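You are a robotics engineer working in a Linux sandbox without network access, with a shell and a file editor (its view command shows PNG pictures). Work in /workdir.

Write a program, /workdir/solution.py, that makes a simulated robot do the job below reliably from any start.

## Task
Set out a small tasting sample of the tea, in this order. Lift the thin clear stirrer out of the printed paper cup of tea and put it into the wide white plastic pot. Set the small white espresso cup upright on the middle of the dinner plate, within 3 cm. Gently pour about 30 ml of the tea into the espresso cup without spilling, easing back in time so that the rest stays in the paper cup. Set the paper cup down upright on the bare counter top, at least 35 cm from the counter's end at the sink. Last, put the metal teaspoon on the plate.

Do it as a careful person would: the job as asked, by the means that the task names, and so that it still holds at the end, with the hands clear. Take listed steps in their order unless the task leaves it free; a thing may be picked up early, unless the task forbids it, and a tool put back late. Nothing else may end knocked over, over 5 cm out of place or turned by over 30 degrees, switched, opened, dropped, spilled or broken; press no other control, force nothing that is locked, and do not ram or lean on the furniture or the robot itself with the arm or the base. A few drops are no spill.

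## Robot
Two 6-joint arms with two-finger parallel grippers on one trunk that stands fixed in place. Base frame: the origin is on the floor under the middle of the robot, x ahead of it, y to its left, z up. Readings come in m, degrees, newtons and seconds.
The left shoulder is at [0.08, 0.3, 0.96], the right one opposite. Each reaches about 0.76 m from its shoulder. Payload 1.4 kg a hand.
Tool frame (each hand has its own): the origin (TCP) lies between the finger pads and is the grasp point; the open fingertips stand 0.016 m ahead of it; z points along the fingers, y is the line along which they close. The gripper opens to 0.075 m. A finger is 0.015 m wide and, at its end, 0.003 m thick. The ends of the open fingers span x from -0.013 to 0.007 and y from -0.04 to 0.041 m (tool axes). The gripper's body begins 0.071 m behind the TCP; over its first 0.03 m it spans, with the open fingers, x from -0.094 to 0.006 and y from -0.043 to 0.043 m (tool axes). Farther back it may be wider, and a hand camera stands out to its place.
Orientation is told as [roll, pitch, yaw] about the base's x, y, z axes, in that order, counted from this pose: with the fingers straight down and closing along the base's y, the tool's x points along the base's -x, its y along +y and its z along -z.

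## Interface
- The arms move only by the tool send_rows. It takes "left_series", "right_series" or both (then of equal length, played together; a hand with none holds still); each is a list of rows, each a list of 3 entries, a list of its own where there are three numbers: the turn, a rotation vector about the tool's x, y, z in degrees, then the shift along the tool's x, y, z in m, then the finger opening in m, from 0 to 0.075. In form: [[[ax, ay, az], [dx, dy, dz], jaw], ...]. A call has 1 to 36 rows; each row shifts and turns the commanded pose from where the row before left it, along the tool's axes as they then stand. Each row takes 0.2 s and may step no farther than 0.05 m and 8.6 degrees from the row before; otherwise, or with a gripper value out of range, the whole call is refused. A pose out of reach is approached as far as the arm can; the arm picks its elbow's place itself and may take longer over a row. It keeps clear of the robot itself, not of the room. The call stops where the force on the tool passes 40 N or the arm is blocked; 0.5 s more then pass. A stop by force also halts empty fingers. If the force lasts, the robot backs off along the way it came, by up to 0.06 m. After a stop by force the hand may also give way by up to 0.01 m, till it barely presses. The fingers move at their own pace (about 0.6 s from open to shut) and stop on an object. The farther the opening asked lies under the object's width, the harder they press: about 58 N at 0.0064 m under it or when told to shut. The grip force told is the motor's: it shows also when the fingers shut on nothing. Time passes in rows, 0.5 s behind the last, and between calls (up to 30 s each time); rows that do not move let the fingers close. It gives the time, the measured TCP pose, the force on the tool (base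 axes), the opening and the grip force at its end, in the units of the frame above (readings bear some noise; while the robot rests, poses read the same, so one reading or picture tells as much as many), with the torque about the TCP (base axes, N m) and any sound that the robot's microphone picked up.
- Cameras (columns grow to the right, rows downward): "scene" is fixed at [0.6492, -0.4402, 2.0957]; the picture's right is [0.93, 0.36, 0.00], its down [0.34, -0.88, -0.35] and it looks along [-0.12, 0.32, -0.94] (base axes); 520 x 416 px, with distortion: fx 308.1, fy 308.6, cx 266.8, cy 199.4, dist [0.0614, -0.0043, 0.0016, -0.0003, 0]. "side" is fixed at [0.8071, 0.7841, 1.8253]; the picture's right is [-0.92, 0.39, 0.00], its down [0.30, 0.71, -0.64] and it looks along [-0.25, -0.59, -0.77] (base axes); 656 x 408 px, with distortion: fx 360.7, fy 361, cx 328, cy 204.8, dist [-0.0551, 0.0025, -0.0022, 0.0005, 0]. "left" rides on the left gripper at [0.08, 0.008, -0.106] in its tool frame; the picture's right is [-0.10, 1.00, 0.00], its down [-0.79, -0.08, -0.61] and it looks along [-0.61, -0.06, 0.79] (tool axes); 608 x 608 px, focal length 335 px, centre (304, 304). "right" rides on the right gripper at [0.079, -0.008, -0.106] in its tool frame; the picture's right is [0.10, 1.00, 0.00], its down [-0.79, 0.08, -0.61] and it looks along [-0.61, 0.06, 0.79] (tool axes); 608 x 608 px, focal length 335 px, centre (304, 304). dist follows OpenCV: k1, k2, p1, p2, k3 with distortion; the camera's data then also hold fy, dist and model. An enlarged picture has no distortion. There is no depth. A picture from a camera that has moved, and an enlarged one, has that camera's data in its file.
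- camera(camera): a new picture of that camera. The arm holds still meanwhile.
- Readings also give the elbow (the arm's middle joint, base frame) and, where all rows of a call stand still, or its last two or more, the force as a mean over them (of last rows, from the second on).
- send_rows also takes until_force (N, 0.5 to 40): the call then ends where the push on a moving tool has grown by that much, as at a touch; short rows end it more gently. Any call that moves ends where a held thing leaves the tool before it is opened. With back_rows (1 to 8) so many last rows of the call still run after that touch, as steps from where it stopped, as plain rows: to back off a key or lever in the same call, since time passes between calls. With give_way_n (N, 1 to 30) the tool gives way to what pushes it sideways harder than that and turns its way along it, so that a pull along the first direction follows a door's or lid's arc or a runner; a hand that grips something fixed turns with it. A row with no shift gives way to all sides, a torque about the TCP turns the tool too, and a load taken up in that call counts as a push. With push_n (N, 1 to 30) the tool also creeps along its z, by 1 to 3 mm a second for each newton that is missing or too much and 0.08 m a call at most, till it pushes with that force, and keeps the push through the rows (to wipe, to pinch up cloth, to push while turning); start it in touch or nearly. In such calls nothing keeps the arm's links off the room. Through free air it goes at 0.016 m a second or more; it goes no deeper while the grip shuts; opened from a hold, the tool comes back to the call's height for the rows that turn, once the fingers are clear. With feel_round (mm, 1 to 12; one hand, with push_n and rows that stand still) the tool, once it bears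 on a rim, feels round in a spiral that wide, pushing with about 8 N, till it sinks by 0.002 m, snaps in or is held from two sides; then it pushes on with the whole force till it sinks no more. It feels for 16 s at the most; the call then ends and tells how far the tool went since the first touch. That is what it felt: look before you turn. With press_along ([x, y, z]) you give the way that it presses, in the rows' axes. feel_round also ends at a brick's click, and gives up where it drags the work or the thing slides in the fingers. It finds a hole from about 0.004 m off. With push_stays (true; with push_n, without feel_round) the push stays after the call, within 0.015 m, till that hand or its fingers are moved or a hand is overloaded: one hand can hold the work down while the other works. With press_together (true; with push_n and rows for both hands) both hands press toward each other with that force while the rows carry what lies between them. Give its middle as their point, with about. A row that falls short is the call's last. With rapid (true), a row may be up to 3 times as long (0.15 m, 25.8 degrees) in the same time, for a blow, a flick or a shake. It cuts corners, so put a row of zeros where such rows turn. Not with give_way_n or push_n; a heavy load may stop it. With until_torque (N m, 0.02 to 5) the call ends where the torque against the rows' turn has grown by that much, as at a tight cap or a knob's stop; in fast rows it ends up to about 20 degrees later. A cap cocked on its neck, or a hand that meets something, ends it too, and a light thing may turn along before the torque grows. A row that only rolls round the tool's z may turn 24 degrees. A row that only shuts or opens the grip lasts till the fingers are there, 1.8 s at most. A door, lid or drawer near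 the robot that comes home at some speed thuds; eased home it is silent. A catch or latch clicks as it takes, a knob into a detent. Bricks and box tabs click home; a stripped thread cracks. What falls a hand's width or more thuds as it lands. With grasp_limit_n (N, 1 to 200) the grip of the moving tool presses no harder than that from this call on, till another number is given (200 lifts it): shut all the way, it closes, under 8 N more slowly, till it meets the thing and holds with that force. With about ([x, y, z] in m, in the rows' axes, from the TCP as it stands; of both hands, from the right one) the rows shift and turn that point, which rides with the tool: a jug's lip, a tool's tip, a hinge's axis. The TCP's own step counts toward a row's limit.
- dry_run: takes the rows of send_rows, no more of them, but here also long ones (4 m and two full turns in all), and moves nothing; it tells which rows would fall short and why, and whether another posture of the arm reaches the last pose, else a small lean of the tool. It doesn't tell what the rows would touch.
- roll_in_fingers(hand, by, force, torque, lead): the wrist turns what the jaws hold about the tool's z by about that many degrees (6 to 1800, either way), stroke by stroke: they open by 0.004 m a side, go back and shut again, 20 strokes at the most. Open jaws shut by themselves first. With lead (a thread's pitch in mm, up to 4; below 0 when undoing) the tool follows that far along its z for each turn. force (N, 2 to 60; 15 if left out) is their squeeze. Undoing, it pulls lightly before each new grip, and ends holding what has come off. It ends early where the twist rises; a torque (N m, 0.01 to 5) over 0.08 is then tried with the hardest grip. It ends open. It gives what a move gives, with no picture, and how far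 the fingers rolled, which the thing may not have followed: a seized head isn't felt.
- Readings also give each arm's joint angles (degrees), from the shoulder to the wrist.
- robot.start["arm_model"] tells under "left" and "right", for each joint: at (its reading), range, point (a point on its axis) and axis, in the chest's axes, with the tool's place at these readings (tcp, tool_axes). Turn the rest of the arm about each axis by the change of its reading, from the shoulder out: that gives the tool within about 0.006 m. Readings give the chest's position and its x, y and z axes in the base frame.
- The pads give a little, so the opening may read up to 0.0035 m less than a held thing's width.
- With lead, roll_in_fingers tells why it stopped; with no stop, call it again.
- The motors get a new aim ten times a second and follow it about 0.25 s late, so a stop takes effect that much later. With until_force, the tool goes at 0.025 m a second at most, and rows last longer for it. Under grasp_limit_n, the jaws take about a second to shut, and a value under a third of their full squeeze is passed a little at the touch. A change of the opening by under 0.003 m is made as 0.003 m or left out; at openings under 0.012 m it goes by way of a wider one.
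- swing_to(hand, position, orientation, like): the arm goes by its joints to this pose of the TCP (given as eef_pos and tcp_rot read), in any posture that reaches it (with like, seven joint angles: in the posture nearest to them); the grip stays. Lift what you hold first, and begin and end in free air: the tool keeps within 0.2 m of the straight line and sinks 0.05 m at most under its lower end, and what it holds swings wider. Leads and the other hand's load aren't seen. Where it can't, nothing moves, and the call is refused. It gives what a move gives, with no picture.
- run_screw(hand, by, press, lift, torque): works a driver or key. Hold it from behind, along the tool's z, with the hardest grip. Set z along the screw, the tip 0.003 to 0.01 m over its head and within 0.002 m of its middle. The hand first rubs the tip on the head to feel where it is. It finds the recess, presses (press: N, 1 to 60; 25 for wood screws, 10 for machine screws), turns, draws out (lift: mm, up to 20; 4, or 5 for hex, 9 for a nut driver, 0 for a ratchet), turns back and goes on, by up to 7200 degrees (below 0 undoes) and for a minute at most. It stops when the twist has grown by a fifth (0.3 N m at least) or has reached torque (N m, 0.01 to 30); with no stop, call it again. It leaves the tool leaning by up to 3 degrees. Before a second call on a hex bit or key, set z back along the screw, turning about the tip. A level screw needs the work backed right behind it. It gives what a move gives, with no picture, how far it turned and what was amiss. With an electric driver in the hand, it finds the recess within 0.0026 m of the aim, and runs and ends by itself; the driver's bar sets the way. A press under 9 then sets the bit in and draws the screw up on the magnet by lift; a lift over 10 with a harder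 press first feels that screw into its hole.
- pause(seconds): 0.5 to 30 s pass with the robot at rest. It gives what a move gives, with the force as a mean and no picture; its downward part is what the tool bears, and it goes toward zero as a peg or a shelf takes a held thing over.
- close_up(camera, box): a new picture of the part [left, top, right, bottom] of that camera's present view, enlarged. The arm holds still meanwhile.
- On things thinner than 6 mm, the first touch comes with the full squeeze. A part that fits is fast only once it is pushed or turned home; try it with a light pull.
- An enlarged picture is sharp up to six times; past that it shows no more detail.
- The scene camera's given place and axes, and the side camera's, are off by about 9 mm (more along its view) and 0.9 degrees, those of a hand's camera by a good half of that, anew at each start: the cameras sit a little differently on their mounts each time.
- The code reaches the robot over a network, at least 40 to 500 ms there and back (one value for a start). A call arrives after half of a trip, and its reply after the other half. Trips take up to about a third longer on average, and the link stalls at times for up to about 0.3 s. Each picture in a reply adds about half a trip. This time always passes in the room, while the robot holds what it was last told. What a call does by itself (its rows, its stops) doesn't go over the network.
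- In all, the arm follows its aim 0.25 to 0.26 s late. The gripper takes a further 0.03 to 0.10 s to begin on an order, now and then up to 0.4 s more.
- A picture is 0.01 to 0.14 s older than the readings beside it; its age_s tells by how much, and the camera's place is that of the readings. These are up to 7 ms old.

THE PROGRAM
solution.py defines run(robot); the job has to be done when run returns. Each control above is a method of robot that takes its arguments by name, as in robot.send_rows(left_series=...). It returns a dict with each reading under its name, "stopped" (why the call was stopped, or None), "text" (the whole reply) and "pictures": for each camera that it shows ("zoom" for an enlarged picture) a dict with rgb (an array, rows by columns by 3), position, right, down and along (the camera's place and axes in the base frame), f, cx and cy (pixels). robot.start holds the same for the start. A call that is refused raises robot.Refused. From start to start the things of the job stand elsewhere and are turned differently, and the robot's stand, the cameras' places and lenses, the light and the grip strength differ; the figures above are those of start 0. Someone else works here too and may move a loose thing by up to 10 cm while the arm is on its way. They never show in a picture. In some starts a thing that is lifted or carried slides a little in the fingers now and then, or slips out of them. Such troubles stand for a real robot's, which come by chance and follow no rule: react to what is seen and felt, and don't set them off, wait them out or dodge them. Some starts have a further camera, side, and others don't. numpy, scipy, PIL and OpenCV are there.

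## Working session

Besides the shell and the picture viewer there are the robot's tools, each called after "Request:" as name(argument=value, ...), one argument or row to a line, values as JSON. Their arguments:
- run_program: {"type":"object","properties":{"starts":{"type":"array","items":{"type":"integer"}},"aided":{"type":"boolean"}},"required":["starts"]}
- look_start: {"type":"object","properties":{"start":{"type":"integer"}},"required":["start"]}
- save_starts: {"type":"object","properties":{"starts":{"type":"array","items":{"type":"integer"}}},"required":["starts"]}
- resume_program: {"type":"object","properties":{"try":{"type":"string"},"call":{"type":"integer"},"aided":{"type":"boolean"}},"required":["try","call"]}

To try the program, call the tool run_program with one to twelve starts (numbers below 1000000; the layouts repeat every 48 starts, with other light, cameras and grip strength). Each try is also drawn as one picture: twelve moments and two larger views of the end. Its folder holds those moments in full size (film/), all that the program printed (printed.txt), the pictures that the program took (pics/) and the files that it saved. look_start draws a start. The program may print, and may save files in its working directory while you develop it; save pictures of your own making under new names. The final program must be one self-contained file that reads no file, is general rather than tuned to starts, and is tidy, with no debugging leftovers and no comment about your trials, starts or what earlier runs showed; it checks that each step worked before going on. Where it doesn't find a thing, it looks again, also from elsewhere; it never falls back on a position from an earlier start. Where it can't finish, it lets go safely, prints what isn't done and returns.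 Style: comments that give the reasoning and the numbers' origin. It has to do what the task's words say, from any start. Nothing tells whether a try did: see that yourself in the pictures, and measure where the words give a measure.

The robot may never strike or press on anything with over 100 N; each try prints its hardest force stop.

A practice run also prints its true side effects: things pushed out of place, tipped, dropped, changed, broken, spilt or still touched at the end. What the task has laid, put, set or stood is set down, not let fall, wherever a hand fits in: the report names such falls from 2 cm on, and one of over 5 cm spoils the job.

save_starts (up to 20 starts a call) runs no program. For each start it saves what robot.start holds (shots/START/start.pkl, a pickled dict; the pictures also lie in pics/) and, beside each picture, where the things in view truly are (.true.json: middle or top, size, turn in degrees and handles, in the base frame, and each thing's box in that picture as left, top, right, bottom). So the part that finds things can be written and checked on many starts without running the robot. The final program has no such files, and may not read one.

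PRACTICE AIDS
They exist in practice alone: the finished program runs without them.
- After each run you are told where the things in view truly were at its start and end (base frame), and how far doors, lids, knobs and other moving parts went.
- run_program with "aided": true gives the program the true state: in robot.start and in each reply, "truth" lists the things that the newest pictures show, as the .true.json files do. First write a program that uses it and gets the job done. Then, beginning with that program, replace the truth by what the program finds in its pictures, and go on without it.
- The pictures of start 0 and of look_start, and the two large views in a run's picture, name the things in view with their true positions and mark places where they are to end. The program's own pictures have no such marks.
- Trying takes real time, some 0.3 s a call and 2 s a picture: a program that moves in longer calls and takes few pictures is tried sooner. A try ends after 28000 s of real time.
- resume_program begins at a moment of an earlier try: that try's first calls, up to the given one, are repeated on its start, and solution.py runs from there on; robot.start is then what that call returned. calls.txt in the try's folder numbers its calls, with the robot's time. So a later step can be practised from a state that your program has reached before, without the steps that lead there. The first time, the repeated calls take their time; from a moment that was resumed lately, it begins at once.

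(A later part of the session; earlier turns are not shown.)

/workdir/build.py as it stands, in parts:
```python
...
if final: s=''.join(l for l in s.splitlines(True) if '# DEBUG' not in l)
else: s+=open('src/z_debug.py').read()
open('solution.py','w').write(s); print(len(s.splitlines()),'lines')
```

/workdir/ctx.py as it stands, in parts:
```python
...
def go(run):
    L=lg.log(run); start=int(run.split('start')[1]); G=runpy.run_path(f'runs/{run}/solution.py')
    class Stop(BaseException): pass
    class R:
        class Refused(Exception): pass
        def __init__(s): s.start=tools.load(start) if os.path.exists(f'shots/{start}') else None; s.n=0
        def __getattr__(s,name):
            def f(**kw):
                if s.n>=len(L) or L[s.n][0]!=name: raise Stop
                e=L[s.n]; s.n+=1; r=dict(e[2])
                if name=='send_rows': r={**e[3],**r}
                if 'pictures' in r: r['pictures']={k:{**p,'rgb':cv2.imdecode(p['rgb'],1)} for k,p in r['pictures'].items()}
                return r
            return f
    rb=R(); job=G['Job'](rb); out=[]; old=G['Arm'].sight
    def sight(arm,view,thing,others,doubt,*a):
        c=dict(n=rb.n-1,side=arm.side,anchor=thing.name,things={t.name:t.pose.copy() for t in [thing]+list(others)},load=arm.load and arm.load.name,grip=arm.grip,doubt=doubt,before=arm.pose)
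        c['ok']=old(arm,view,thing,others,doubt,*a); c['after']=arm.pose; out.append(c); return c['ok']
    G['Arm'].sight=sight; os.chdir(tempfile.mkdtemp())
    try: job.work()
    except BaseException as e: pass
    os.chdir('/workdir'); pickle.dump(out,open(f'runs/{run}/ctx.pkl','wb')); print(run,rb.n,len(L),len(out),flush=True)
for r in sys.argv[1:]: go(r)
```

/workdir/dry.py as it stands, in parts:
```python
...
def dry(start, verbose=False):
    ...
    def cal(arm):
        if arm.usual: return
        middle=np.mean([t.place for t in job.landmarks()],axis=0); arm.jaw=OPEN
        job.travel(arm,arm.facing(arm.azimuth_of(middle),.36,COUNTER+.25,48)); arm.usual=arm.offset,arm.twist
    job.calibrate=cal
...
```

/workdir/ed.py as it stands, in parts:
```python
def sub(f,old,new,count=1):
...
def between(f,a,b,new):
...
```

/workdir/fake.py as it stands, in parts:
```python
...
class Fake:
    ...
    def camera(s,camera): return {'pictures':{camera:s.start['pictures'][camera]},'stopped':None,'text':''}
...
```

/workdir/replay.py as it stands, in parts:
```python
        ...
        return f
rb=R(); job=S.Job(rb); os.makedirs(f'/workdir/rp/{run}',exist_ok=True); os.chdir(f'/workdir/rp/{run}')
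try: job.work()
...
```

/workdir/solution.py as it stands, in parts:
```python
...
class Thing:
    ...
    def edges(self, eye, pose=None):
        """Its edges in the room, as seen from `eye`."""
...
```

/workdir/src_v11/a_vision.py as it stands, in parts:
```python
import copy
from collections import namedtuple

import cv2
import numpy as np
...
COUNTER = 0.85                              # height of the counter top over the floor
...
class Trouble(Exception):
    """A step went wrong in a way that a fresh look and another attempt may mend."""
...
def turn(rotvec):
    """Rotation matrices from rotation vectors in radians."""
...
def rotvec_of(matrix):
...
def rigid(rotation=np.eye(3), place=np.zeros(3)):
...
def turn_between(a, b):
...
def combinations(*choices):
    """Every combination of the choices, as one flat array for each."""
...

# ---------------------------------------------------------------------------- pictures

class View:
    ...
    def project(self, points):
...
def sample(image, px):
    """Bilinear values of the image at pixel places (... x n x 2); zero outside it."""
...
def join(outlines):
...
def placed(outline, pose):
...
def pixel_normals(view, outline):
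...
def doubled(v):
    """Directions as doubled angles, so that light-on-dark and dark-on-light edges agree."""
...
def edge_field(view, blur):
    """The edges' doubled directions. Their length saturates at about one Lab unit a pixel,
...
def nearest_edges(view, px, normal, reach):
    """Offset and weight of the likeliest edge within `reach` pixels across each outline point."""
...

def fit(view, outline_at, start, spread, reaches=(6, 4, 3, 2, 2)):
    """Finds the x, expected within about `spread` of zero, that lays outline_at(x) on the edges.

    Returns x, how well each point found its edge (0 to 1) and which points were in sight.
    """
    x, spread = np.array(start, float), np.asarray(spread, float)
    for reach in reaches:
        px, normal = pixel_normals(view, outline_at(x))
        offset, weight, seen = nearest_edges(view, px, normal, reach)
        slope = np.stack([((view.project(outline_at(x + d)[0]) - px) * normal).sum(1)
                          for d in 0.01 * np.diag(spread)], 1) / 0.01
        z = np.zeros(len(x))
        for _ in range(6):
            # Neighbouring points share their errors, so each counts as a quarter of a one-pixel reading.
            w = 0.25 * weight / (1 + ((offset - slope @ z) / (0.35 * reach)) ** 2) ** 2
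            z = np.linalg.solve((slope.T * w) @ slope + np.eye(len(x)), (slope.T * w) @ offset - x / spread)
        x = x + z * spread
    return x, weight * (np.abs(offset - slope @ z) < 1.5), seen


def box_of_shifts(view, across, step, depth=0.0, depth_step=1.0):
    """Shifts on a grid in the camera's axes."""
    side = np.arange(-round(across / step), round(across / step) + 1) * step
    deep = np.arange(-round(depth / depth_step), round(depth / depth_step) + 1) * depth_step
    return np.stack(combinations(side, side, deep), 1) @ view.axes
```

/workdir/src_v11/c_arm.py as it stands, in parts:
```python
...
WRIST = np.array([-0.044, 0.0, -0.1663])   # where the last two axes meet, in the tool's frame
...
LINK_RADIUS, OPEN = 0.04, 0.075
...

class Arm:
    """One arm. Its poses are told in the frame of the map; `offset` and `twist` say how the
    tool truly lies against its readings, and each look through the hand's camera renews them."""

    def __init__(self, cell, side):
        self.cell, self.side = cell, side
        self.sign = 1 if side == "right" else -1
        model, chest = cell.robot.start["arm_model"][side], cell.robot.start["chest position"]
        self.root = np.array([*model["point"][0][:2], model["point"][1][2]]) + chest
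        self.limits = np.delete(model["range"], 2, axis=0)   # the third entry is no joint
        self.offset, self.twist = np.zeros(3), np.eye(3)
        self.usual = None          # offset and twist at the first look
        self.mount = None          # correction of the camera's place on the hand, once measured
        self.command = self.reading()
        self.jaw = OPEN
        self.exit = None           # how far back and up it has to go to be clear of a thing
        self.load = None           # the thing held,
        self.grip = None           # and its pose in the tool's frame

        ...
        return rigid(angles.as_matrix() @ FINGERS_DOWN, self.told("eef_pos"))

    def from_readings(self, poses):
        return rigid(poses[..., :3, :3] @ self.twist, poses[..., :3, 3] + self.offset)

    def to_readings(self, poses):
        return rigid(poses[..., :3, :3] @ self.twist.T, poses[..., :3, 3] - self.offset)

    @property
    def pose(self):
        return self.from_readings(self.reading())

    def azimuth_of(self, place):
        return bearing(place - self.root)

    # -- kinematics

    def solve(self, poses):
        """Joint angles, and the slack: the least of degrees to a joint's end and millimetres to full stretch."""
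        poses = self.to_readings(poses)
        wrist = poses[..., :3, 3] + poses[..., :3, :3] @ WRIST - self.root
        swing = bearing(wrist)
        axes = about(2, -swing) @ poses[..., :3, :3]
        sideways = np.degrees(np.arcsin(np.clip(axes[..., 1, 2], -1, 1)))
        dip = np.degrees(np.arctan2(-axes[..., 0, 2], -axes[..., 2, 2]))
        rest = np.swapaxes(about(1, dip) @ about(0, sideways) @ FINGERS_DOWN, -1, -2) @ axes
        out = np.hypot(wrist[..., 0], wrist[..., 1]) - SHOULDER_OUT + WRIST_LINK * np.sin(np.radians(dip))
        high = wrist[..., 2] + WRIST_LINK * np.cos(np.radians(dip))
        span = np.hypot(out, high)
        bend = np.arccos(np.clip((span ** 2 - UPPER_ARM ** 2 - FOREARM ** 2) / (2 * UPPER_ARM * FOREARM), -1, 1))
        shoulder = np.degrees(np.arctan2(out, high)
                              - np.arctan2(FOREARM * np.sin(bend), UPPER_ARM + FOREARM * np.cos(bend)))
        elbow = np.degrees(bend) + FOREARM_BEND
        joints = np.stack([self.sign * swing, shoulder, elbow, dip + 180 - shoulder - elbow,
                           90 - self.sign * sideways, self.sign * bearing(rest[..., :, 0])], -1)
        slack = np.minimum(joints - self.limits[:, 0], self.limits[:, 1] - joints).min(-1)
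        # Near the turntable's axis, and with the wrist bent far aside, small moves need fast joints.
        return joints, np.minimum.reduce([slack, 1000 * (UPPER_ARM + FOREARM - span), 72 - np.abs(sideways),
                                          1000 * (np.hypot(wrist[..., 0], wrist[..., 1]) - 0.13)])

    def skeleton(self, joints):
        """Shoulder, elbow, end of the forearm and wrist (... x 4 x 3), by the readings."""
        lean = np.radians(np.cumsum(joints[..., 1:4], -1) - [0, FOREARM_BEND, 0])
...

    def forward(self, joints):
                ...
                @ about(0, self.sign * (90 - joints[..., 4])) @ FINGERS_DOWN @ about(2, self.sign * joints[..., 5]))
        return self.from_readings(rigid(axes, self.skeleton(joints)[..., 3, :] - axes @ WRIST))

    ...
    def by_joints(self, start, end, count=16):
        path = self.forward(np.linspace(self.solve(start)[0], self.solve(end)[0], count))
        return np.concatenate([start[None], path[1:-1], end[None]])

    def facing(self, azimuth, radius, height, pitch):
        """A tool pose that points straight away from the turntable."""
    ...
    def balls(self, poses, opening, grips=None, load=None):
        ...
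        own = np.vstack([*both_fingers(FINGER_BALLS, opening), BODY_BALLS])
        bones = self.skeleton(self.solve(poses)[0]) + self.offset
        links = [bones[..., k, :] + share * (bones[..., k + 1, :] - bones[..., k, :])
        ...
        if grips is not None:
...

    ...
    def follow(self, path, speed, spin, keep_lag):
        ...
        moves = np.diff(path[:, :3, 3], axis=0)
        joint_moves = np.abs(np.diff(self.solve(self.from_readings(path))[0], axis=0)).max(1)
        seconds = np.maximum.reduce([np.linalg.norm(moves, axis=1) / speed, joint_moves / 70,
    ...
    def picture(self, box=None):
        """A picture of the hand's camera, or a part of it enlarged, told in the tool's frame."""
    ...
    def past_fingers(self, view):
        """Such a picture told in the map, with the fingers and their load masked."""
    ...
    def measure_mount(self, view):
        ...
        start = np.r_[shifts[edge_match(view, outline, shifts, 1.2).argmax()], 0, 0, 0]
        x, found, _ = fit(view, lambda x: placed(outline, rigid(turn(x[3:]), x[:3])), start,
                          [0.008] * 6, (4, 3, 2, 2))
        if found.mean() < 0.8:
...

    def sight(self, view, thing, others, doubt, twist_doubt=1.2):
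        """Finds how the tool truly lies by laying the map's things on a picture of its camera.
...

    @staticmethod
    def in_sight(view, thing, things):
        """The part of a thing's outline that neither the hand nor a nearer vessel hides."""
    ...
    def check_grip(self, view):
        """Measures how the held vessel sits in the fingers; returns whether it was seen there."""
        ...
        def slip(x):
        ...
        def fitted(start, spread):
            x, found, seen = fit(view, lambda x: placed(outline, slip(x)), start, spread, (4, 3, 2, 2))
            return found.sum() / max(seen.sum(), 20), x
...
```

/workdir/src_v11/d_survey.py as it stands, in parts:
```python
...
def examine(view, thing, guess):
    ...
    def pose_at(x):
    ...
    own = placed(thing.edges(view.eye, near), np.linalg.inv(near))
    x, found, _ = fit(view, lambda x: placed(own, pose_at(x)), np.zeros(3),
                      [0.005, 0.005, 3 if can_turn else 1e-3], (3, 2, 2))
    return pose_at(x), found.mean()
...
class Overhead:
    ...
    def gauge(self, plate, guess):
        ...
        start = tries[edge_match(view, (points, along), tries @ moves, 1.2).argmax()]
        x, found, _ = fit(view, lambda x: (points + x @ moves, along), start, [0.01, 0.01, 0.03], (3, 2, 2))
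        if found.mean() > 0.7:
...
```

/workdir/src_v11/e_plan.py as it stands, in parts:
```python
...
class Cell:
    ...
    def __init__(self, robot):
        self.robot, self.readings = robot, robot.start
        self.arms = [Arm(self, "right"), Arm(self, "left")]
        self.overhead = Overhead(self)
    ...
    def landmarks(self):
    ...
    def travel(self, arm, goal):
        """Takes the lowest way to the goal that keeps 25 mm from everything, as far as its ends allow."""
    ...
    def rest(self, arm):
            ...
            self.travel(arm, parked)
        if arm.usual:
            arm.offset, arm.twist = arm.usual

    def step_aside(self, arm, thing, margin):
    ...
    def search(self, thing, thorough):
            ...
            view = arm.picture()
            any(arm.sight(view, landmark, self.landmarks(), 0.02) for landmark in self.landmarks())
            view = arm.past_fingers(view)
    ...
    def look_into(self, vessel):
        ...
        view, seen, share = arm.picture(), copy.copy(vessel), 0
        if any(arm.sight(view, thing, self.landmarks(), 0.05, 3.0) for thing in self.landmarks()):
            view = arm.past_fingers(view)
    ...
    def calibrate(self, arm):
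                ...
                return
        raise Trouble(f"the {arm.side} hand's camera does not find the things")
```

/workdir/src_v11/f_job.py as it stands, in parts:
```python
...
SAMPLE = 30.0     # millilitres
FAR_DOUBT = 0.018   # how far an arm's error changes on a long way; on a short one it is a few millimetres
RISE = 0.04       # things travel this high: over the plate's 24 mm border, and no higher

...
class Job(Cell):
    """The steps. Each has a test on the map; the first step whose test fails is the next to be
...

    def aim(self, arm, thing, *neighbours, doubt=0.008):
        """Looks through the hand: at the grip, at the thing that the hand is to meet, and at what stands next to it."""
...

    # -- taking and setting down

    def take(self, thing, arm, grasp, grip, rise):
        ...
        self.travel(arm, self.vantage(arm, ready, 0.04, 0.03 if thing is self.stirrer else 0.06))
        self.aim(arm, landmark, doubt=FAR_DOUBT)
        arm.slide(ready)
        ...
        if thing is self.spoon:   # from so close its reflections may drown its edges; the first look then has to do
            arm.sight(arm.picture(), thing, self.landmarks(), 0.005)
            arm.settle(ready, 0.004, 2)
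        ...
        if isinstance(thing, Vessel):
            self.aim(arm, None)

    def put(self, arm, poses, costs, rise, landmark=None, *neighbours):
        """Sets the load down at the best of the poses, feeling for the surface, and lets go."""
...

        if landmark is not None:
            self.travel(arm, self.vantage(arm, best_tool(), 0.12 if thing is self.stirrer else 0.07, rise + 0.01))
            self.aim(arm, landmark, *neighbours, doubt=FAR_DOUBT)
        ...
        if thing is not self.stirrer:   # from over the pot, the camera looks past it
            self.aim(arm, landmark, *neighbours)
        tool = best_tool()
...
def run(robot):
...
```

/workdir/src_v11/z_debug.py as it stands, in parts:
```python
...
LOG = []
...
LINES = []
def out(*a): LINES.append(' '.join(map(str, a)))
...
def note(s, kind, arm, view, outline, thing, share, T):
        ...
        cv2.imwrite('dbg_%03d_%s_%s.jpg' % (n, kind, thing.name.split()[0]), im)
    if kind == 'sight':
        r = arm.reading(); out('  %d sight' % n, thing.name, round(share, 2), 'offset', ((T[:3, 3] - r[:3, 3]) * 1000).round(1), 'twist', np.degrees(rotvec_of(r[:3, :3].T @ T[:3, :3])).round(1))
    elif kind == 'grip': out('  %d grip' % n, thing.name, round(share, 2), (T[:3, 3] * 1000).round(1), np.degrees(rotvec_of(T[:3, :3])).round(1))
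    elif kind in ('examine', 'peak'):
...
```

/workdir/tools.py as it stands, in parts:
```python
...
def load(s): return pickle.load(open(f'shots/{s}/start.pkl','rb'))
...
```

```bash
cd /workdir && python - <<'E'
from ed import *
between('a_vision.py','def fit(view, outline_at','def box_of_shifts','''Fit = namedtuple("Fit", "x found seen doubt")


def fit(view, outline_at, start, spread, reaches=(6, 4, 3, 2, 2)):
    """Finds the x, expected within about `spread` of zero, that lays outline_at(x) on the edges.

    Also tells how well each point found its edge (0 to 1), which points were in sight, and
    the covariance that is left, in units of the spread.
    """
    x, spread = np.array(start, float), np.asarray(spread, float)
    for reach in reaches:
        px, normal = pixel_normals(view, outline_at(x))
        offset, weight, seen = nearest_edges(view, px, normal, reach)
        slope = np.stack([((view.project(outline_at(x + d)[0]) - px) * normal).sum(1)
                          for d in 0.01 * np.diag(spread)], 1) / 0.01
        z = np.zeros(len(x))
        for _ in range(6):
            # Neighbouring points share their errors, so each counts as a quarter of a one-pixel reading.
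            w = 0.25 * weight / (1 + ((offset - slope @ z) / (0.35 * reach)) ** 2) ** 2
            doubt = np.linalg.inv((slope.T * w) @ slope + np.eye(len(x)))
            z = doubt @ ((slope.T * w) @ offset - x / spread)
        x = x + z * spread
    return Fit(x, weight * (np.abs(offset - slope @ z) < 1.5), seen, doubt)


def rough_fit(view, outline_at, spread):
    """A start for `fit`, sought over 3.5 times the spread.

    Only a few blends of the unknowns shift the outline by much. A lattice over those is tried,
    as coarse and blurred as need be, and then ever finer ones around its best points.
    """
    spread = np.asarray(spread, float)
    px, normal = pixel_normals(view, outline_at(0 * spread))
    motions = np.stack([view.project(outline_at(d)[0]) - px for d in 0.01 * np.diag(spread)]) / 0.01
    _, sizes, blends = np.linalg.svd((motions * normal).sum(-1).T / np.sqrt(len(px)), full_matrices=False)
    few = slice(None, None, len(px) // 200 + 1)
    px, across, motions = px[few], doubled(normal[few]), np.tensordot(blends, motions[:, few], 1)
    step = 1.3   # pixels
    while np.prod(2 * (3.5 * sizes // step) + 1) > 50000:
        step *= 1.15
    best, counts = np.zeros((1, len(sizes))), 3.5 * sizes // step
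    while step > 0.9:
        lattice = np.stack(combinations(*[np.arange(-n, n + 1) * step / size for n, size in zip(counts, sizes)]), 1)
        tries, field = (best[:, None] + lattice).reshape(-1, len(sizes)), edge_field(view, 0.7 * step)
        match = np.concatenate([np.tensordot(sample(field, px + np.tensordot(part, motions, 1)), across, 2)
                                for part in np.array_split(tries, len(tries) // 4000 + 1)]) / len(px)
        best = tries[np.argsort(0.003 * (tries ** 2).sum(1) - match)[:40]]
        step /= 2
        counts = (2 * sizes > step).astype(int)
    return best[0] @ blends * spread


''')
sub('c_arm.py','''class Arm:
    """One arm. Its poses are told in the frame of the map; `offset` and `twist` say how the
    tool truly lies against its readings, and each look through the hand's camera renews them."""
''','''class Misreading:
    """How the arms truly lie against their readings, as a Kalman filter's mean and covariance.

    A shift (m) and a turn of the trunk in the map and an offset for each joint (degrees) account
    for all postures to 1.5 mm and 0.3 degrees. The shift is mostly the scene camera's own error.
    """
    SPREAD = np.array([0.02, 0.02, 0.004, 0.7, 0.9, 0.9] + [0.6, 0.7, 0.8, 2.5, 2.5, 2.5] * 2)
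    DRIFT = np.array([0.002, 0.002, 0.001, 0.05, 0.05, 0.05] + [0.1, 0.1, 0.1, 0.3, 0.3, 0.3] * 2)   # look to look
    CHEST = np.array([0.0, 0.0, 0.96])

    def __init__(self):
        self.mean, self.doubt = 0 * self.SPREAD, np.diag(self.SPREAD ** 2)

    def trunk(self, error):
        return rigid(turn(np.radians(error[..., 3:6])), error[..., :3] + self.CHEST) @ rigid(place=-self.CHEST)

    def widen(self):
        """After a look that found nothing, the belief itself may be at fault."""
        self.doubt += np.diag((0.25 * self.SPREAD) ** 2)


class Arm:
    """One arm. Its poses are told as they truly are, in the frame of the map."""
''')
sub('c_arm.py','''        self.offset, self.twist = np.zeros(3), np.eye(3)
        self.usual = None          # offset and twist at the first look
''','''        self.error = cell.misreading
        self.own = np.arange(6) + (6 if side == "right" else 12)   # its joints' entries there
        self.calibrated = False
''')
between('c_arm.py','    def from_readings(self, poses):','    @property\n    def pose','''    def from_readings(self, poses, error=None):
        error = self.error.mean if error is None else error
        return self.error.trunk(error) @ self.forward(self.inverse(poses)[0] + error[..., self.own])

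    def to_readings(self, poses):
        return self.forward(self.solve(poses)[0])

''')
sub('c_arm.py','''        """Joint angles, and the slack: the least of degrees to a joint's end and millimetres to full stretch."""
        poses = self.to_readings(poses)
''','''        """Joint readings, and the slack: the least of degrees to a joint's end and millimetres to full stretch."""
        joints, slack = self.inverse(np.linalg.inv(self.error.trunk(self.error.mean)) @ poses)
        joints = joints - self.error.mean[self.own]
        return joints, np.minimum(slack, np.minimum(joints - self.limits[:, 0], self.limits[:, 1] - joints).min(-1))

    def inverse(self, poses):
        """The same for a faultless arm whose joints have no ends."""
''')
sub('c_arm.py','''        slack = np.minimum(joints - self.limits[:, 0], self.limits[:, 1] - joints).min(-1)
''','')
sub('c_arm.py','np.minimum.reduce([slack, 1000','np.minimum.reduce([1000')
sub('c_arm.py','''(... x 4 x 3), by the readings."""''','''(... x 4 x 3) of that faultless arm."""''')
sub('c_arm.py','return self.from_readings(rigid(axes, self.skeleton(joints)[..., 3, :] - axes @ WRIST))','return rigid(axes, self.skeleton(joints)[..., 3, :] - axes @ WRIST)')
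sub('c_arm.py','path = self.forward(np.linspace(self.solve(start)[0], self.solve(end)[0], count))','path = self.from_readings(self.forward(np.linspace(self.solve(start)[0], self.solve(end)[0], count)))')
sub('c_arm.py','self.skeleton(self.solve(poses)[0]) + self.offset','self.skeleton(self.solve(poses)[0]) + self.error.mean[:3]')
sub('c_arm.py','np.diff(self.solve(self.from_readings(path))[0], axis=0)','np.diff(self.inverse(path)[0], axis=0)')
sub('c_arm.py','''        x, found, _ = fit(view, lambda x: placed(outline, rigid(turn(x[3:]), x[:3])), start,
                          [0.008] * 6, (4, 3, 2, 2))''','''        x, found, *_ = fit(view, lambda x: placed(outline, rigid(turn(x[3:]), x[:3])), start, [0.008] * 6, (4, 3, 2, 2))''')
sub('c_arm.py','x, found, seen = fit(view, lambda x: placed(outline, slip(x))','x, found, seen, _ = fit(view, lambda x: placed(outline, slip(x))')
between('c_arm.py','    def sight(self','    @staticmethod\n    def in_sight','''    def sight(self, view, anchor=None):
        """Learns how the arm truly lies by laying the map's things on a picture of its camera.

        All but the anchor may stand 2 mm off their places. Returns the share of its edges that
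        each thing in view shows; or, with nothing learnt, None if the anchor or the whole does not fit.
        """
        view, reading, pose, error = self.past_fingers(view), self.reading(), self.pose, self.error
        things = [anchor] * (anchor is not None) + [t for t in self.cell.landmarks() if t is not anchor]
        outlines = [self.in_sight(view, t, things) for t in things]
        owner = np.concatenate([np.full(len(o[0]), k) for k, o in enumerate(outlines)])
        points, along = join(outlines)
        if len(points) < 25:
            return None
        # The picture tells the tool's pose only: six blends of the errors, each of unit spread.
        doubt = error.doubt + np.diag(error.DRIFT ** 2 * np.isin(np.arange(18), np.r_[:6, self.own]))
        root = np.linalg.cholesky(doubt)
        moves = self.from_readings(reading, error.mean + 0.01 * root.T) - pose
        blends = root @ np.linalg.svd(moves.reshape(18, 16))[0][:, :6]

        def outline_at(x):
            off = np.pad(np.resize(x[6:], (len(things), 2)), ((0, 0), (0, 1))) * [[t is not anchor] for t in things]
            true = self.from_readings(reading, error.mean + blends @ x[:6])
            return placed((points + 0.002 * off[owner], along), pose @ np.linalg.inv(true))

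        start = np.pad(rough_fit(view, outline_at, np.ones(6)), (0, 2 * len(things)))
        x, found, seen, left = fit(view, outline_at, start, np.ones(len(start)), (4, 3, 2, 2))
        shares = {t: found[owner == k].sum() / seen[owner == k].sum()
                  for k, t in enumerate(things) if seen[owner == k].sum() >= 25}
        fits = shares.get(anchor, 0) > anchor.sure if anchor else found.sum() > 0.6 * max(seen.sum(), 150)
        self.cell.note("sight", self, view, outline_at(x), things[0], (fits, shares, x), self.from_readings(reading, error.mean + blends @ x[:6]))  # DEBUG
        if not fits or np.linalg.norm(x[:6]) > 5:
            return None
        error.mean, error.doubt = error.mean + blends @ x[:6], doubt - blends @ (np.eye(6) - left[:6, :6]) @ blends.T
        self.calibrated = True
        return shares

''')
sub('d_survey.py','x, found, _ = fit(view, lambda x: placed(own, pose_at(x)), np.zeros(3),\n                      [0.005','x, found, *_ = fit(view, lambda x: placed(own, pose_at(x)), np.zeros(3),\n                       [0.005')
sub('d_survey.py','x, found, _ = fit(view, lambda x: (points','x, found, *_ = fit(view, lambda x: (points')
sub('e_plan.py','''        self.arms = [Arm(self, "right")''','''        self.misreading = Misreading()
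        self.arms = [Arm(self, "right")''')
sub('e_plan.py','''        if arm.usual:
            arm.offset, arm.twist = arm.usual
''','')
sub('e_plan.py','any(arm.sight(view, landmark, self.landmarks(), 0.02) for landmark in self.landmarks())','arm.sight(view)')
sub('e_plan.py','if any(arm.sight(view, thing, self.landmarks(), 0.05, 3.0) for thing in self.landmarks()):','if arm.sight(view):')
between('e_plan.py','        if arm.usual:\n            return','        raise Trouble(f"the {arm.side} hand\'s camera does not find','''        if arm.calibrated:
            return
        middle = np.mean([t.place for t in self.landmarks()], axis=0)
        for aside, pitch in ((0, 48), (15, 40), (-15, 56)):
            arm.jaw = OPEN
            self.travel(arm, arm.facing(arm.azimuth_of(middle) + aside, 0.36, COUNTER + 0.25, pitch))
            with suppress(Trouble):
                if arm.sight(arm.picture()):
                    return
''')
sub('a_vision.py','from collections import namedtuple\n','from collections import namedtuple\nfrom contextlib import suppress\n')
between('f_job.py','    def aim(self','    # -- taking and setting down','''    def aim(self, arm, *things):
        """Looks through the hand: at the grip, at the thing that the hand is to meet, and at what stands next to it."""
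        view = arm.picture()
        if isinstance(arm.load, Vessel):
            arm.check_grip(view)
        if things:
            shares = arm.sight(view, things[0])
            moved = [t for t in things if not shares or shares.get(t, 1) < 0.2]
            if moved:
                self.misreading.widen()
                raise Trouble(f"the {moved[0].name} is no longer where it was")

''')
sub('f_job.py',', doubt=FAR_DOUBT','',0)
sub('f_job.py',"FAR_DOUBT = 0.018   # how far an arm's error changes on a long way; on a short one it is a few millimetres\n",'')
sub('f_job.py','arm.sight(arm.picture(), thing, self.landmarks(), 0.005)','arm.sight(arm.picture(), thing)')
sub('f_job.py','self.aim(arm, None)','self.aim(arm)')
sub('f_job.py','def put(self, arm, poses, costs, rise, landmark=None, *neighbours):','def put(self, arm, poses, costs, rise, *landmarks):')
sub('f_job.py','        if landmark is not None:\n','        if landmarks:\n')
sub('f_job.py','self.aim(arm, landmark, *neighbours)','self.aim(arm, *landmarks)',2)
between('z_debug.py',"    if kind == 'sight':","    elif kind == 'grip'","""    if kind == 'sight':
        out('  %d sight' % n, thing.name, 'ok' if share[0] else 'FAIL', {t.name.split()[0]: round(float(v), 2) for t, v in share[1].items()}, 'z %.1f' % np.linalg.norm(share[2][:6]), 'change', ((T[:3, 3] - arm.pose[:3, 3]) * 1000).round(1), np.degrees(rotvec_of(T[:3, :3] @ arm.pose[:3, :3].T)).round(1), 'off', ((T[:3, 3] - arm.reading()[:3, 3]) * 1000).round())
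""")
E
sed -i 's/arm.usual=arm.offset,arm.twist/arm.calibrated=True/; s/if arm.usual: return/if arm.calibrated: return/' dry.py
python build.py; grep -n "usual\|\.offset\|twist\|misses" src/[a-g]*.py
cat > ts.py <<'E'
"""the logged sightings, in order, through the present filter"""
import sys,os,pickle,tools,lg,fake,time,numpy as np
import solution as S
from solution import *
print=S._print
def go(run):
    start=int(run.split('start')[1]); L=lg.log(run); C=pickle.load(open(f'runs/{run}/ctx.pkl','rb')); job=S.Job(fake.Fake(start))
    T={t.name:t for t in (job.plate,job.pot,job.cup,job.espresso,job.spoon,job.stirrer)}; os.makedirs(f'/workdir/rp/{run}',exist_ok=True); os.chdir(f'/workdir/rp/{run}'); last=None
    for c in C:
        n=c['n']
        if n==last: continue
        last=n; arm=job.arms[c['side']=='left']; job.readings=L[n][3]; S.LOG[:]=[0]*(n+1); S.LINES.clear()
        for a in job.arms: a.load=a.grip=None
        for k,t in T.items(): t.pose=c['things'].get(k); t.seen=t.pose is not None
        arm.load,arm.grip=T.get(c['load']),c['grip']
        job.call=lambda *a,**k:{'pictures':{c['side']:lg.pic(L,n)}}
        v=arm.picture(); t0=time.time()
        if isinstance(arm.load,Vessel): arm.check_grip(v); S.LINES.clear()
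        r=arm.sight(v,T[c['anchor']] if c['doubt']<.02 else None)
        if not r and c['doubt']>.006: job.misreading.widen()
        print(c['side'][0],(c['load'] or '-')[:5].ljust(5),(S.LINES or ['none'])[0].replace("'",''),'| old',c['ok'] and ((c['after'][:3,3]-arm.pose[:3,3])*1000).round(),c['ok'] and round(turn_between(c['after'],arm.pose),1),'%.1fs'%(time.time()-t0))
    print(run,job.misreading.mean.round(3)); os.chdir('/workdir')
for r in sys.argv[1:]: go(r)
E
python ts.py 011_start4 011_start16 011_start7
```

```text
1845 lines
src/d_survey.py:128:        # It looks 2 to 6 mm wide as it is twisted, and both its edges have to show. Past its top they have to end.
src/f_job.py:301:        # The stream misses the lower finger by 20 mm at 65 degrees from straight ahead; nearer
r -       24 sight dinner plate ok {dinner: 0.84, plastic: 0.86, paper: 0.89, espresso: 0.89} z 1.3 change [ 4.5 11.   3.8] [-1.7 -1.3 -1.3] off [ 5. 11.  4.] | old [-0.  1. -0.] 0.1 0.4s
r -       26 sight paper cup ok {paper: 0.83, dinner: 0.99, plastic: 0.78} z 0.6 change [-2.2  0.5 -0.9] [ 0.1 -0.1  0. ] off [-0. 11.  5.] | old [-0.  0.  0.] 0.1 0.4s
r -       28 sight paper cup ok {paper: 0.83, dinner: 0.79, plastic: 0.9} z 1.3 change [-1.   2.8 -0.1] [0.1 0.1 0.2] off [-1. 13.  5.] | old [0. 0. 0.] 0.2 0.2s
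r -       31 sight paper cup ok {paper: 0.82, plastic: 0.81} z 0.7 change [-0.4  0.5  0.3] [ 0.2 -0.  -0. ] off [-2. 14.  5.] | old [-1.  0.  1.] 0.8 0.2s
r stirr   36 sight plastic pot ok {plastic: 0.79} z 0.6 change [-0.3 -0.9 -1. ] [-0.1  0.2 -0.1] off [-3. 13.  4.] | old [-1.  3.  2.] 0.9 0.1s
l -       57 sight dinner plate ok {dinner: 0.96, plastic: 0.81, paper: 0.81, espresso: 0.93} z 3.4 change [ 11.2   1.8 -10. ] [ 4.1  0.9 -3. ] off [ 8. 19. -8.] | old [ 4. -2.  1.] 0.2 0.3s
l -       59 sight espresso cup ok {espresso: 0.91, plastic: 0.92, paper: 0.89} z 1.8 change [ 3.5 -3.3  2.3] [-0.4  0.1 -0.5] off [11. 12. -9.] | old [ 3. -7.  2.] 2.1 0.2s
l -       61 sight espresso cup ok {espresso: 0.91, plastic: 0.66, paper: 0.95} z 1.5 change [ 3.   0.6 -0.6] [ 0.1 -0.2  0.2] off [ 13.  13. -10.] | old [ 2. -3.  1.] 1.5 0.1s
l -       64 sight espresso cup ok {espresso: 0.72, plastic: 0.83} z 1.1 change [0.5 1.7 0.3] [ 0.   0.2 -0. ] off [ 13.  15. -11.] | old [ 2. -2. -0.] 0.9 0.1s
l espre   70 sight dinner plate ok {dinner: 0.78} z 1.8 change [-1.6 -4.1  1. ] [-0.3  0.  -0.3] off [ 11.   8. -13.] | old [ 3. -0. -0.] 0.5 0.2s
l espre   72 sight dinner plate ok {dinner: 0.86} z 1.3 change [-0.5  2.7 -1.1] [0.3 0.2 0. ] off [ 10.  10. -14.] | old [ 4.  1. -1.] 0.2 0.1s
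r -       87 sight dinner plate ok {dinner: 0.99, plastic: 0.84, paper: 0.96} z 0.9 change [-2.  -2.6 -0.3] [-0.1  0.  -0.2] off [5. 9. 1.] | old [-1.  0.  0.] 0.1 0.2s
l -       91 sight paper cup ok {paper: 0.84} z 1.0 change [1.9 2.2 0.3] [0.1 0.  0.3] off [ 11.  15. -14.] | old [ 4. -2.  1.] 0.7 0.1s
l -       93 sight paper cup ok {paper: 0.91} z 0.2 change [-0.2  0.4 -0.2] [-0.  0.  0.] off [ 11.  16. -15.] | old [ 3. -1.  0.] 0.5 0.1s
l -       96 sight paper cup ok {paper: 0.83} z 0.5 change [ 0.7  0.5 -0.5] [-0.  0. -0.] off [ 11.  16. -16.] | old [ 3. -1. -0.] 0.2 0.1s
l paper   102 sight dinner plate ok {dinner: 0.91, espresso: 0.81} z 1.7 change [-0.3 -4.4 -0.1] [-0.2  0.  -0.4] off [ 10.   9. -15.] | old [-2.  3.  3.] 1.3 0.1s
l paper   104 sight dinner plate FAIL {espresso: 0.4} z 1.2 change [-2.8  1.1 -1.1] [ 0.   0.2 -0. ] off [  7.   8. -17.] | old [-8.  5. -2.] 1.9 3.2s
r -       112 sight dinner plate ok {dinner: 0.99, espresso: 0.83} z 0.5 change [-2.5 -0.  -1.2] [-0.1  0.1  0.2] off [ 5. 10.  1.] | old [ 4. -3.  1.] 1.8 0.1s
l -       139 sight dinner plate ok {dinner: 0.96, paper: 0.61, espresso: 0.61} z 0.5 change [0.7 0.7 1.8] [-0.1 -0.3  0.2] off [ 14.   7. -11.] | old [1. 0. 1.] 0.4 0.2s
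l -       143 sight paper cup ok {paper: 0.75, dinner: 0.97, espresso: 0.74} z 0.5 change [0.9 0.3 0.7] [ 0.1 -0.   0. ] off [ 13.   9. -12.] | old [3. 1. 1.] 0.5 0.1s
l -       145 sight paper cup ok {paper: 0.84, dinner: 0.81, espresso: 0.89} z 1.0 change [-0.  -2.1  0.5] [ 0.   0.  -0.1] off [ 13.   7. -12.] | old [ 2.  1. -0.] 0.6 0.1s
l -       148 sight paper cup ok {paper: 0.91, dinner: 0.69, espresso: 0.86} z 1.6 change [-3.1  1.   0.4] [-0.1 -0.1  0.1] off [ 10.   7. -12.] | old [ 2.  1. -0.] 0.5 0.3s
l paper   171 sight dinner plate ok {dinner: 0.77, espresso: 0.81} z 1.1 change [ 1.4  0.6 -2.4] [ 0.   0.2 -0. ] off [  9.   9. -14.] | old [-4.  4.  4.] 0.4 2.6s
l paper   173 sight dinner plate FAIL {espresso: 0.4} z 2.1 change [-3.6  2.8 -3. ] [0.1 0.5 0.1] off [  4.  10. -18.] | old [-10.   7.  -2.] 1.4 2.6s
r -       181 sight dinner plate ok {dinner: 0.99, espresso: 0.87} z 0.1 change [ 0.5  0.2 -0.1] [ 0.  -0.1 -0. ] off [5. 9. 1.] | old [ 5. -3.  0.] 1.6 0.2s
011_start4 [ 0.009  0.013  0.     0.133 -0.437 -1.272  1.542 -0.015  0.392 -0.001  2.422 -0.212 -0.696  0.907  0.103  2.461 -0.002 -2.577]
r -       25 sight dinner plate ok {dinner: 0.99, plastic: 0.8, paper: 0.88} z 2.8 change [31.9 20.2 -9.6] [ 4.1  2.9 -1. ] off [ 32.  20. -10.] | old [-5. -0.  2.] 1.2 0.3s
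r -       27 sight paper cup ok {paper: 0.81, plastic: 0.99} z 1.0 change [-0.6  2.  -0.3] [ 0.1  0.3 -0.1] off [ 37.  22. -16.] | old [-0.  1.  0.] 0.2 0.1s
r -       29 sight paper cup ok {paper: 0.84} z 0.3 change [-0.6  0.2 -0.1] [-0.1  0.1  0. ] off [ 37.  22. -17.] | old [ 0. -1.  0.] 0.6 0.1s
r -       31 sight paper cup ok {paper: 0.93} z 0.6 change [-0.6  0.2  0.9] [-0.1 -0.   0. ] off [ 37.  23. -16.] | old [ 0. -0. -0.] 0.3 0.1s
r stirr   37 sight plastic pot ok {plastic: 0.82, dinner: 0.96, paper: 0.77} z 0.4 change [ 0.4 -0.7  0.1] [-0.1 -0.1 -0.2] off [ 39.  22. -17.] | old [ 2. 11.  2.] 4.1 0.1s
r -       53 sight espresso cup ok {espresso: 0.9, plastic: 0.95, paper: 0.94} z 1.2 change [ 1.6 -0.3 -2.1] [ 0.5 -0.  -0.3] off [31. 14. -6.] | old [-1. -2.  1.] 1.1 0.1s
r -       55 sight espresso cup ok {espresso: 0.9, plastic: 0.95, paper: 0.93} z 1.1 change [ 0.7 -0.1 -0.5] [ 0.1 -0.2  0.2] off [33. 16. -9.] | old [-0. -1.  0.] 0.6 0.1s
r -       58 sight espresso cup ok {espresso: 0.76, plastic: 0.97, paper: 0.9} z 0.8 change [0.8 1.  0.3] [-0.1  0.1  0.1] off [ 35.  19. -10.] | old [-1.  2.  1.] 0.2 0.1s
r espre   64 sight dinner plate ok {dinner: 0.89} z 3.0 change [-1.2 -7.4 -0.9] [-0.6  0.2 -0.5] off [ 30.  13. -14.] | old False False 0.1s
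r espre   69 sight dinner plate ok {dinner: 0.89} z 0.4 change [-0.   0.6  0.5] [ 0. -0.  0.] off [ 30.  14. -13.] | old False False 0.1s
r espre   74 sight dinner plate ok {dinner: 0.89} z 0.1 change [0.1 0.  0. ] [-0.  0.  0.] off [ 30.  14. -13.] | old False False 0.1s
r espre   79 sight dinner plate ok {dinner: 0.89} z 0.2 change [-0.3  0.1  0.1] [-0.  0.  0.] off [ 30.  14. -13.] | old False False 0.1s
r espre   84 sight dinner plate ok {dinner: 0.9} z 0.3 change [ 0.4 -0.2 -0.2] [-0.  0. -0.] off [ 31.  14. -13.] | old False False 0.1s
011_start16 [ 0.043  0.009  0.001  0.183 -0.034  0.16  -0.229 -0.04   0.558  3.581 -1.102  2.056  0.     0.     0.     0.     0.     0.   ]
r -       22 sight dinner plate ok {dinner: 0.97, plastic: 0.87, paper: 0.88, espresso: 0.99} z 2.0 change [ 12.  -16.1  -6.4] [-0.8  3.3  1.8] off [ 12. -16.  -6.] | old [ 0. -0.  0.] 0.1 0.6s
r -       24 sight paper cup ok {paper: 0.82, dinner: 0.95, plastic: 0.76} z 0.5 change [ 0.7 -0.7 -0.5] [-0.1  0.1  0.1] off [ 14. -17. -10.] | old [ 2. -3.  1.] 1.5 0.2s
r -       26 sight paper cup ok {paper: 0.84, plastic: 0.86} z 1.1 change [ 1.   2.4 -0.1] [0.  0.1 0.1] off [ 14. -15. -10.] | old [ 1. -2.  1.] 1.3 0.1s
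r -       29 sight paper cup ok {paper: 0.71, plastic: 0.83} z 0.4 change [-0.5 -0.6 -0.1] [0.  0.  0.1] off [ 14. -15. -11.] | old [1. 0. 0.] 0.6 0.2s
r stirr   34 sight plastic pot ok {plastic: 0.71, paper: 0.77} z 0.3 change [-0.3 -0.1 -0. ] [-0.   0.  -0.1] off [ 18. -14. -11.] | old [2. 5. 0.] 2.4 0.1s
r -       51 sight espresso cup ok {espresso: 0.88, dinner: 0.82, paper: 0.85} z 0.5 change [ 1.1 -0.5  0.2] [-0.1 -0.2 -0.1] off [ 14. -19.  -8.] | old [ 0.  0. -0.] 0.0 0.2s
r -       53 sight espresso cup ok {espresso: 0.81, dinner: 0.7, paper: 0.87} z 0.9 change [ 1.1 -0.1  0.1] [-0.2 -0.  -0. ] off [ 15. -19.  -8.] | old [0. 0. 0.] 0.2 0.1s
r -       55 sight espresso cup ok {espresso: 0.71, paper: 0.96} z 0.4 change [-0.7  0.4 -0.1] [-0.   0.1  0.1] off [ 14. -19.  -8.] | old [ 1.  1. -1.] 0.4 0.1s
r espre   61 sight dinner plate ok {dinner: 0.98} z 1.1 change [-0.4 -2.4 -0.2] [ 0.1 -0.1 -0.2] off [ 14. -21.  -9.] | old [ 0. -0. -0.] 0.1 0.2s
r espre   63 sight dinner plate ok {dinner: 0.92} z 0.3 change [-0.2 -0.3 -0.5] [-0.   0.1 -0. ] off [ 14. -22. -10.] | old [1. 0. 0.] 0.1 0.1s
r -       78 sight dinner plate ok {dinner: 0.99, plastic: 0.79, paper: 0.98} z 0.8 change [0.7 0.4 0.1] [ 0.2 -0.3 -0. ] off [ 12. -15.  -6.] | old [-1.  0. -1.] 0.4 0.2s
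r -       82 sight paper cup ok {paper: 0.8, dinner: 0.91, plastic: 0.89, espresso: 0.77} z 0.7 change [0.3 0.3 1.1] [-0.1  0.   0.1] off [ 16. -16. -10.] | old [ 0. -0.  0.] 0.1 0.1s
r -       84 sight paper cup ok {paper: 0.85, dinner: 0.74, plastic: 0.87, espresso: 0.76} z 0.5 change [-0.3 -0.1  0.1] [-0.   0.1  0.1] off [ 15. -16. -10.] | old [ 1. -0.  0.] 0.2 0.1s
r -       86 sight paper cup ok {paper: 0.68, dinner: 0.82, plastic: 0.94} z 0.6 change [-0.5 -0.4 -0.6] [-0.1  0.1 -0. ] off [ 15. -17. -11.] | old [ 0.  0. -0.] 0.0 0.2s
r paper   92 sight dinner plate ok {dinner: 0.94, espresso: 0.74} z 0.4 change [ 0.6 -0.1 -0.2] [-0.  -0.1 -0. ] off [ 16. -19. -11.] | old [ 1.  0. -0.] 0.4 2.8s
r paper   94 sight dinner plate ok {dinner: 0.9, espresso: 0.86} z 0.9 change [-0.6  2.  -0.8] [0.2 0.1 0.1] off [ 15. -19.  -8.] | old [-2.  0. -0.] 2.3 2.6s
l -       103 sight dinner plate ok {dinner: 0.99, plastic: 0.31, espresso: 0.91} z 1.6 change [-6.7  5.7 -6.8] [-1.3  2.9  1.3] off [16. -9. -5.] | old [13. 18. -2.] 7.5 0.2s
r paper   107 sight dinner plate ok {dinner: 0.85, espresso: 0.76} z 1.0 change [ 0.9 -2.9  0.7] [-0.1 -0.1 -0.1] off [ 16. -19. -11.] | old [ 1. -0.  0.] 0.7 0.2s
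r paper   109 sight dinner plate ok {dinner: 0.9, espresso: 0.85} z 1.0 change [-0.3  2.2 -0.9] [0.1 0.1 0.1] off [ 15. -19.  -8.] | old [-1.  0. -0.] 2.2 2.7s
l -       118 sight dinner plate ok {dinner: 0.98, plastic: 0.42, espresso: 0.79} z 0.9 change [-2.6  0.1  0.1] [-0.2 -0.2  0. ] off [15. -8. -5.] | old [10. 16. -1.] 10.5 0.1s
r -       137 sight teaspoon ok {teaspoon: 0.6, dinner: 0.79, plastic: 0.71, paper: 0.91, espresso: 0.79} z 0.9 change [-0.1 -0.8  1. ] [ 0.2  0.  -0.3] off [ 13. -10.  -2.] | old [1. 1. 0.] 1.3 0.2s
r -       139 sight teaspoon ok {teaspoon: 0.62, dinner: 0.74, plastic: 0.88, espresso: 0.76} z 1.3 change [ 1.5 -1.5  0.3] [-0.1  0.1  0.2] off [ 14. -13.  -2.] | old [-0.  1. -1.] 1.7 0.1s
r teasp   145 sight dinner plate ok {dinner: 0.97, paper: 0.72, espresso: 0.82} z 0.6 change [ 0.6 -0.1 -0.2] [-0.1 -0.1  0. ] off [ 14. -22.  -8.] | old [0. 1. 0.] 0.6 0.2s
r teasp   147 sight dinner plate ok {dinner: 0.96, paper: 0.62, espresso: 0.89} z 0.9 change [-0.7  1.9  0.6] [ 0.1 -0.   0.1] off [ 14. -21.  -9.] | old [-0.  1. -0.] 0.2 0.1s
r -       171 sight teaspoon FAIL {teaspoon: 0.27, dinner: 0.94, paper: 0.89} z 1.8 change [-3.1 -1.3  0.4] [-0.1  0.1 -0.3] off [ 11. -17.   1.] | old False False 0.1s
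r -       181 sight teaspoon FAIL {teaspoon: 0.33, dinner: 0.94, paper: 0.87} z 1.6 change [-5.5 -2.9  0.9] [-0.2 -0.2 -0.6] off [  8. -18.   2.] | old False False 0.2s
r -       191 sight teaspoon ok {teaspoon: 0.38, dinner: 0.82, paper: 0.88} z 1.3 change [-4.3 -0.4 -0.5] [ 0.  -0.1 -0.8] off [  9. -16.   0.] | old [  3. -20. -11.] 4.8 0.3s
r -       193 sight teaspoon FAIL {teaspoon: 0.34, dinner: 0.97, paper: 0.89} z 0.7 change [1.2 0.6 0.1] [-0.2 -0.2 -0.1] off [ 11. -17.  -1.] | old False False 0.1s
r -       210 sight teaspoon FAIL {teaspoon: 0.37, dinner: 0.95, paper: 0.9} z 0.8 change [0.2 1.2 0.5] [-0.3 -0.2 -0.1] off [ 10. -14.   1.] | old False False 0.1s
011_start7 [ 0.014 -0.015  0.    -0.243 -0.051  0.28  -0.778  0.649 -0.386  2.506 -0.511 -1.717 -0.02  -0.179  0.181  1.4   -0.729  2.853]
```

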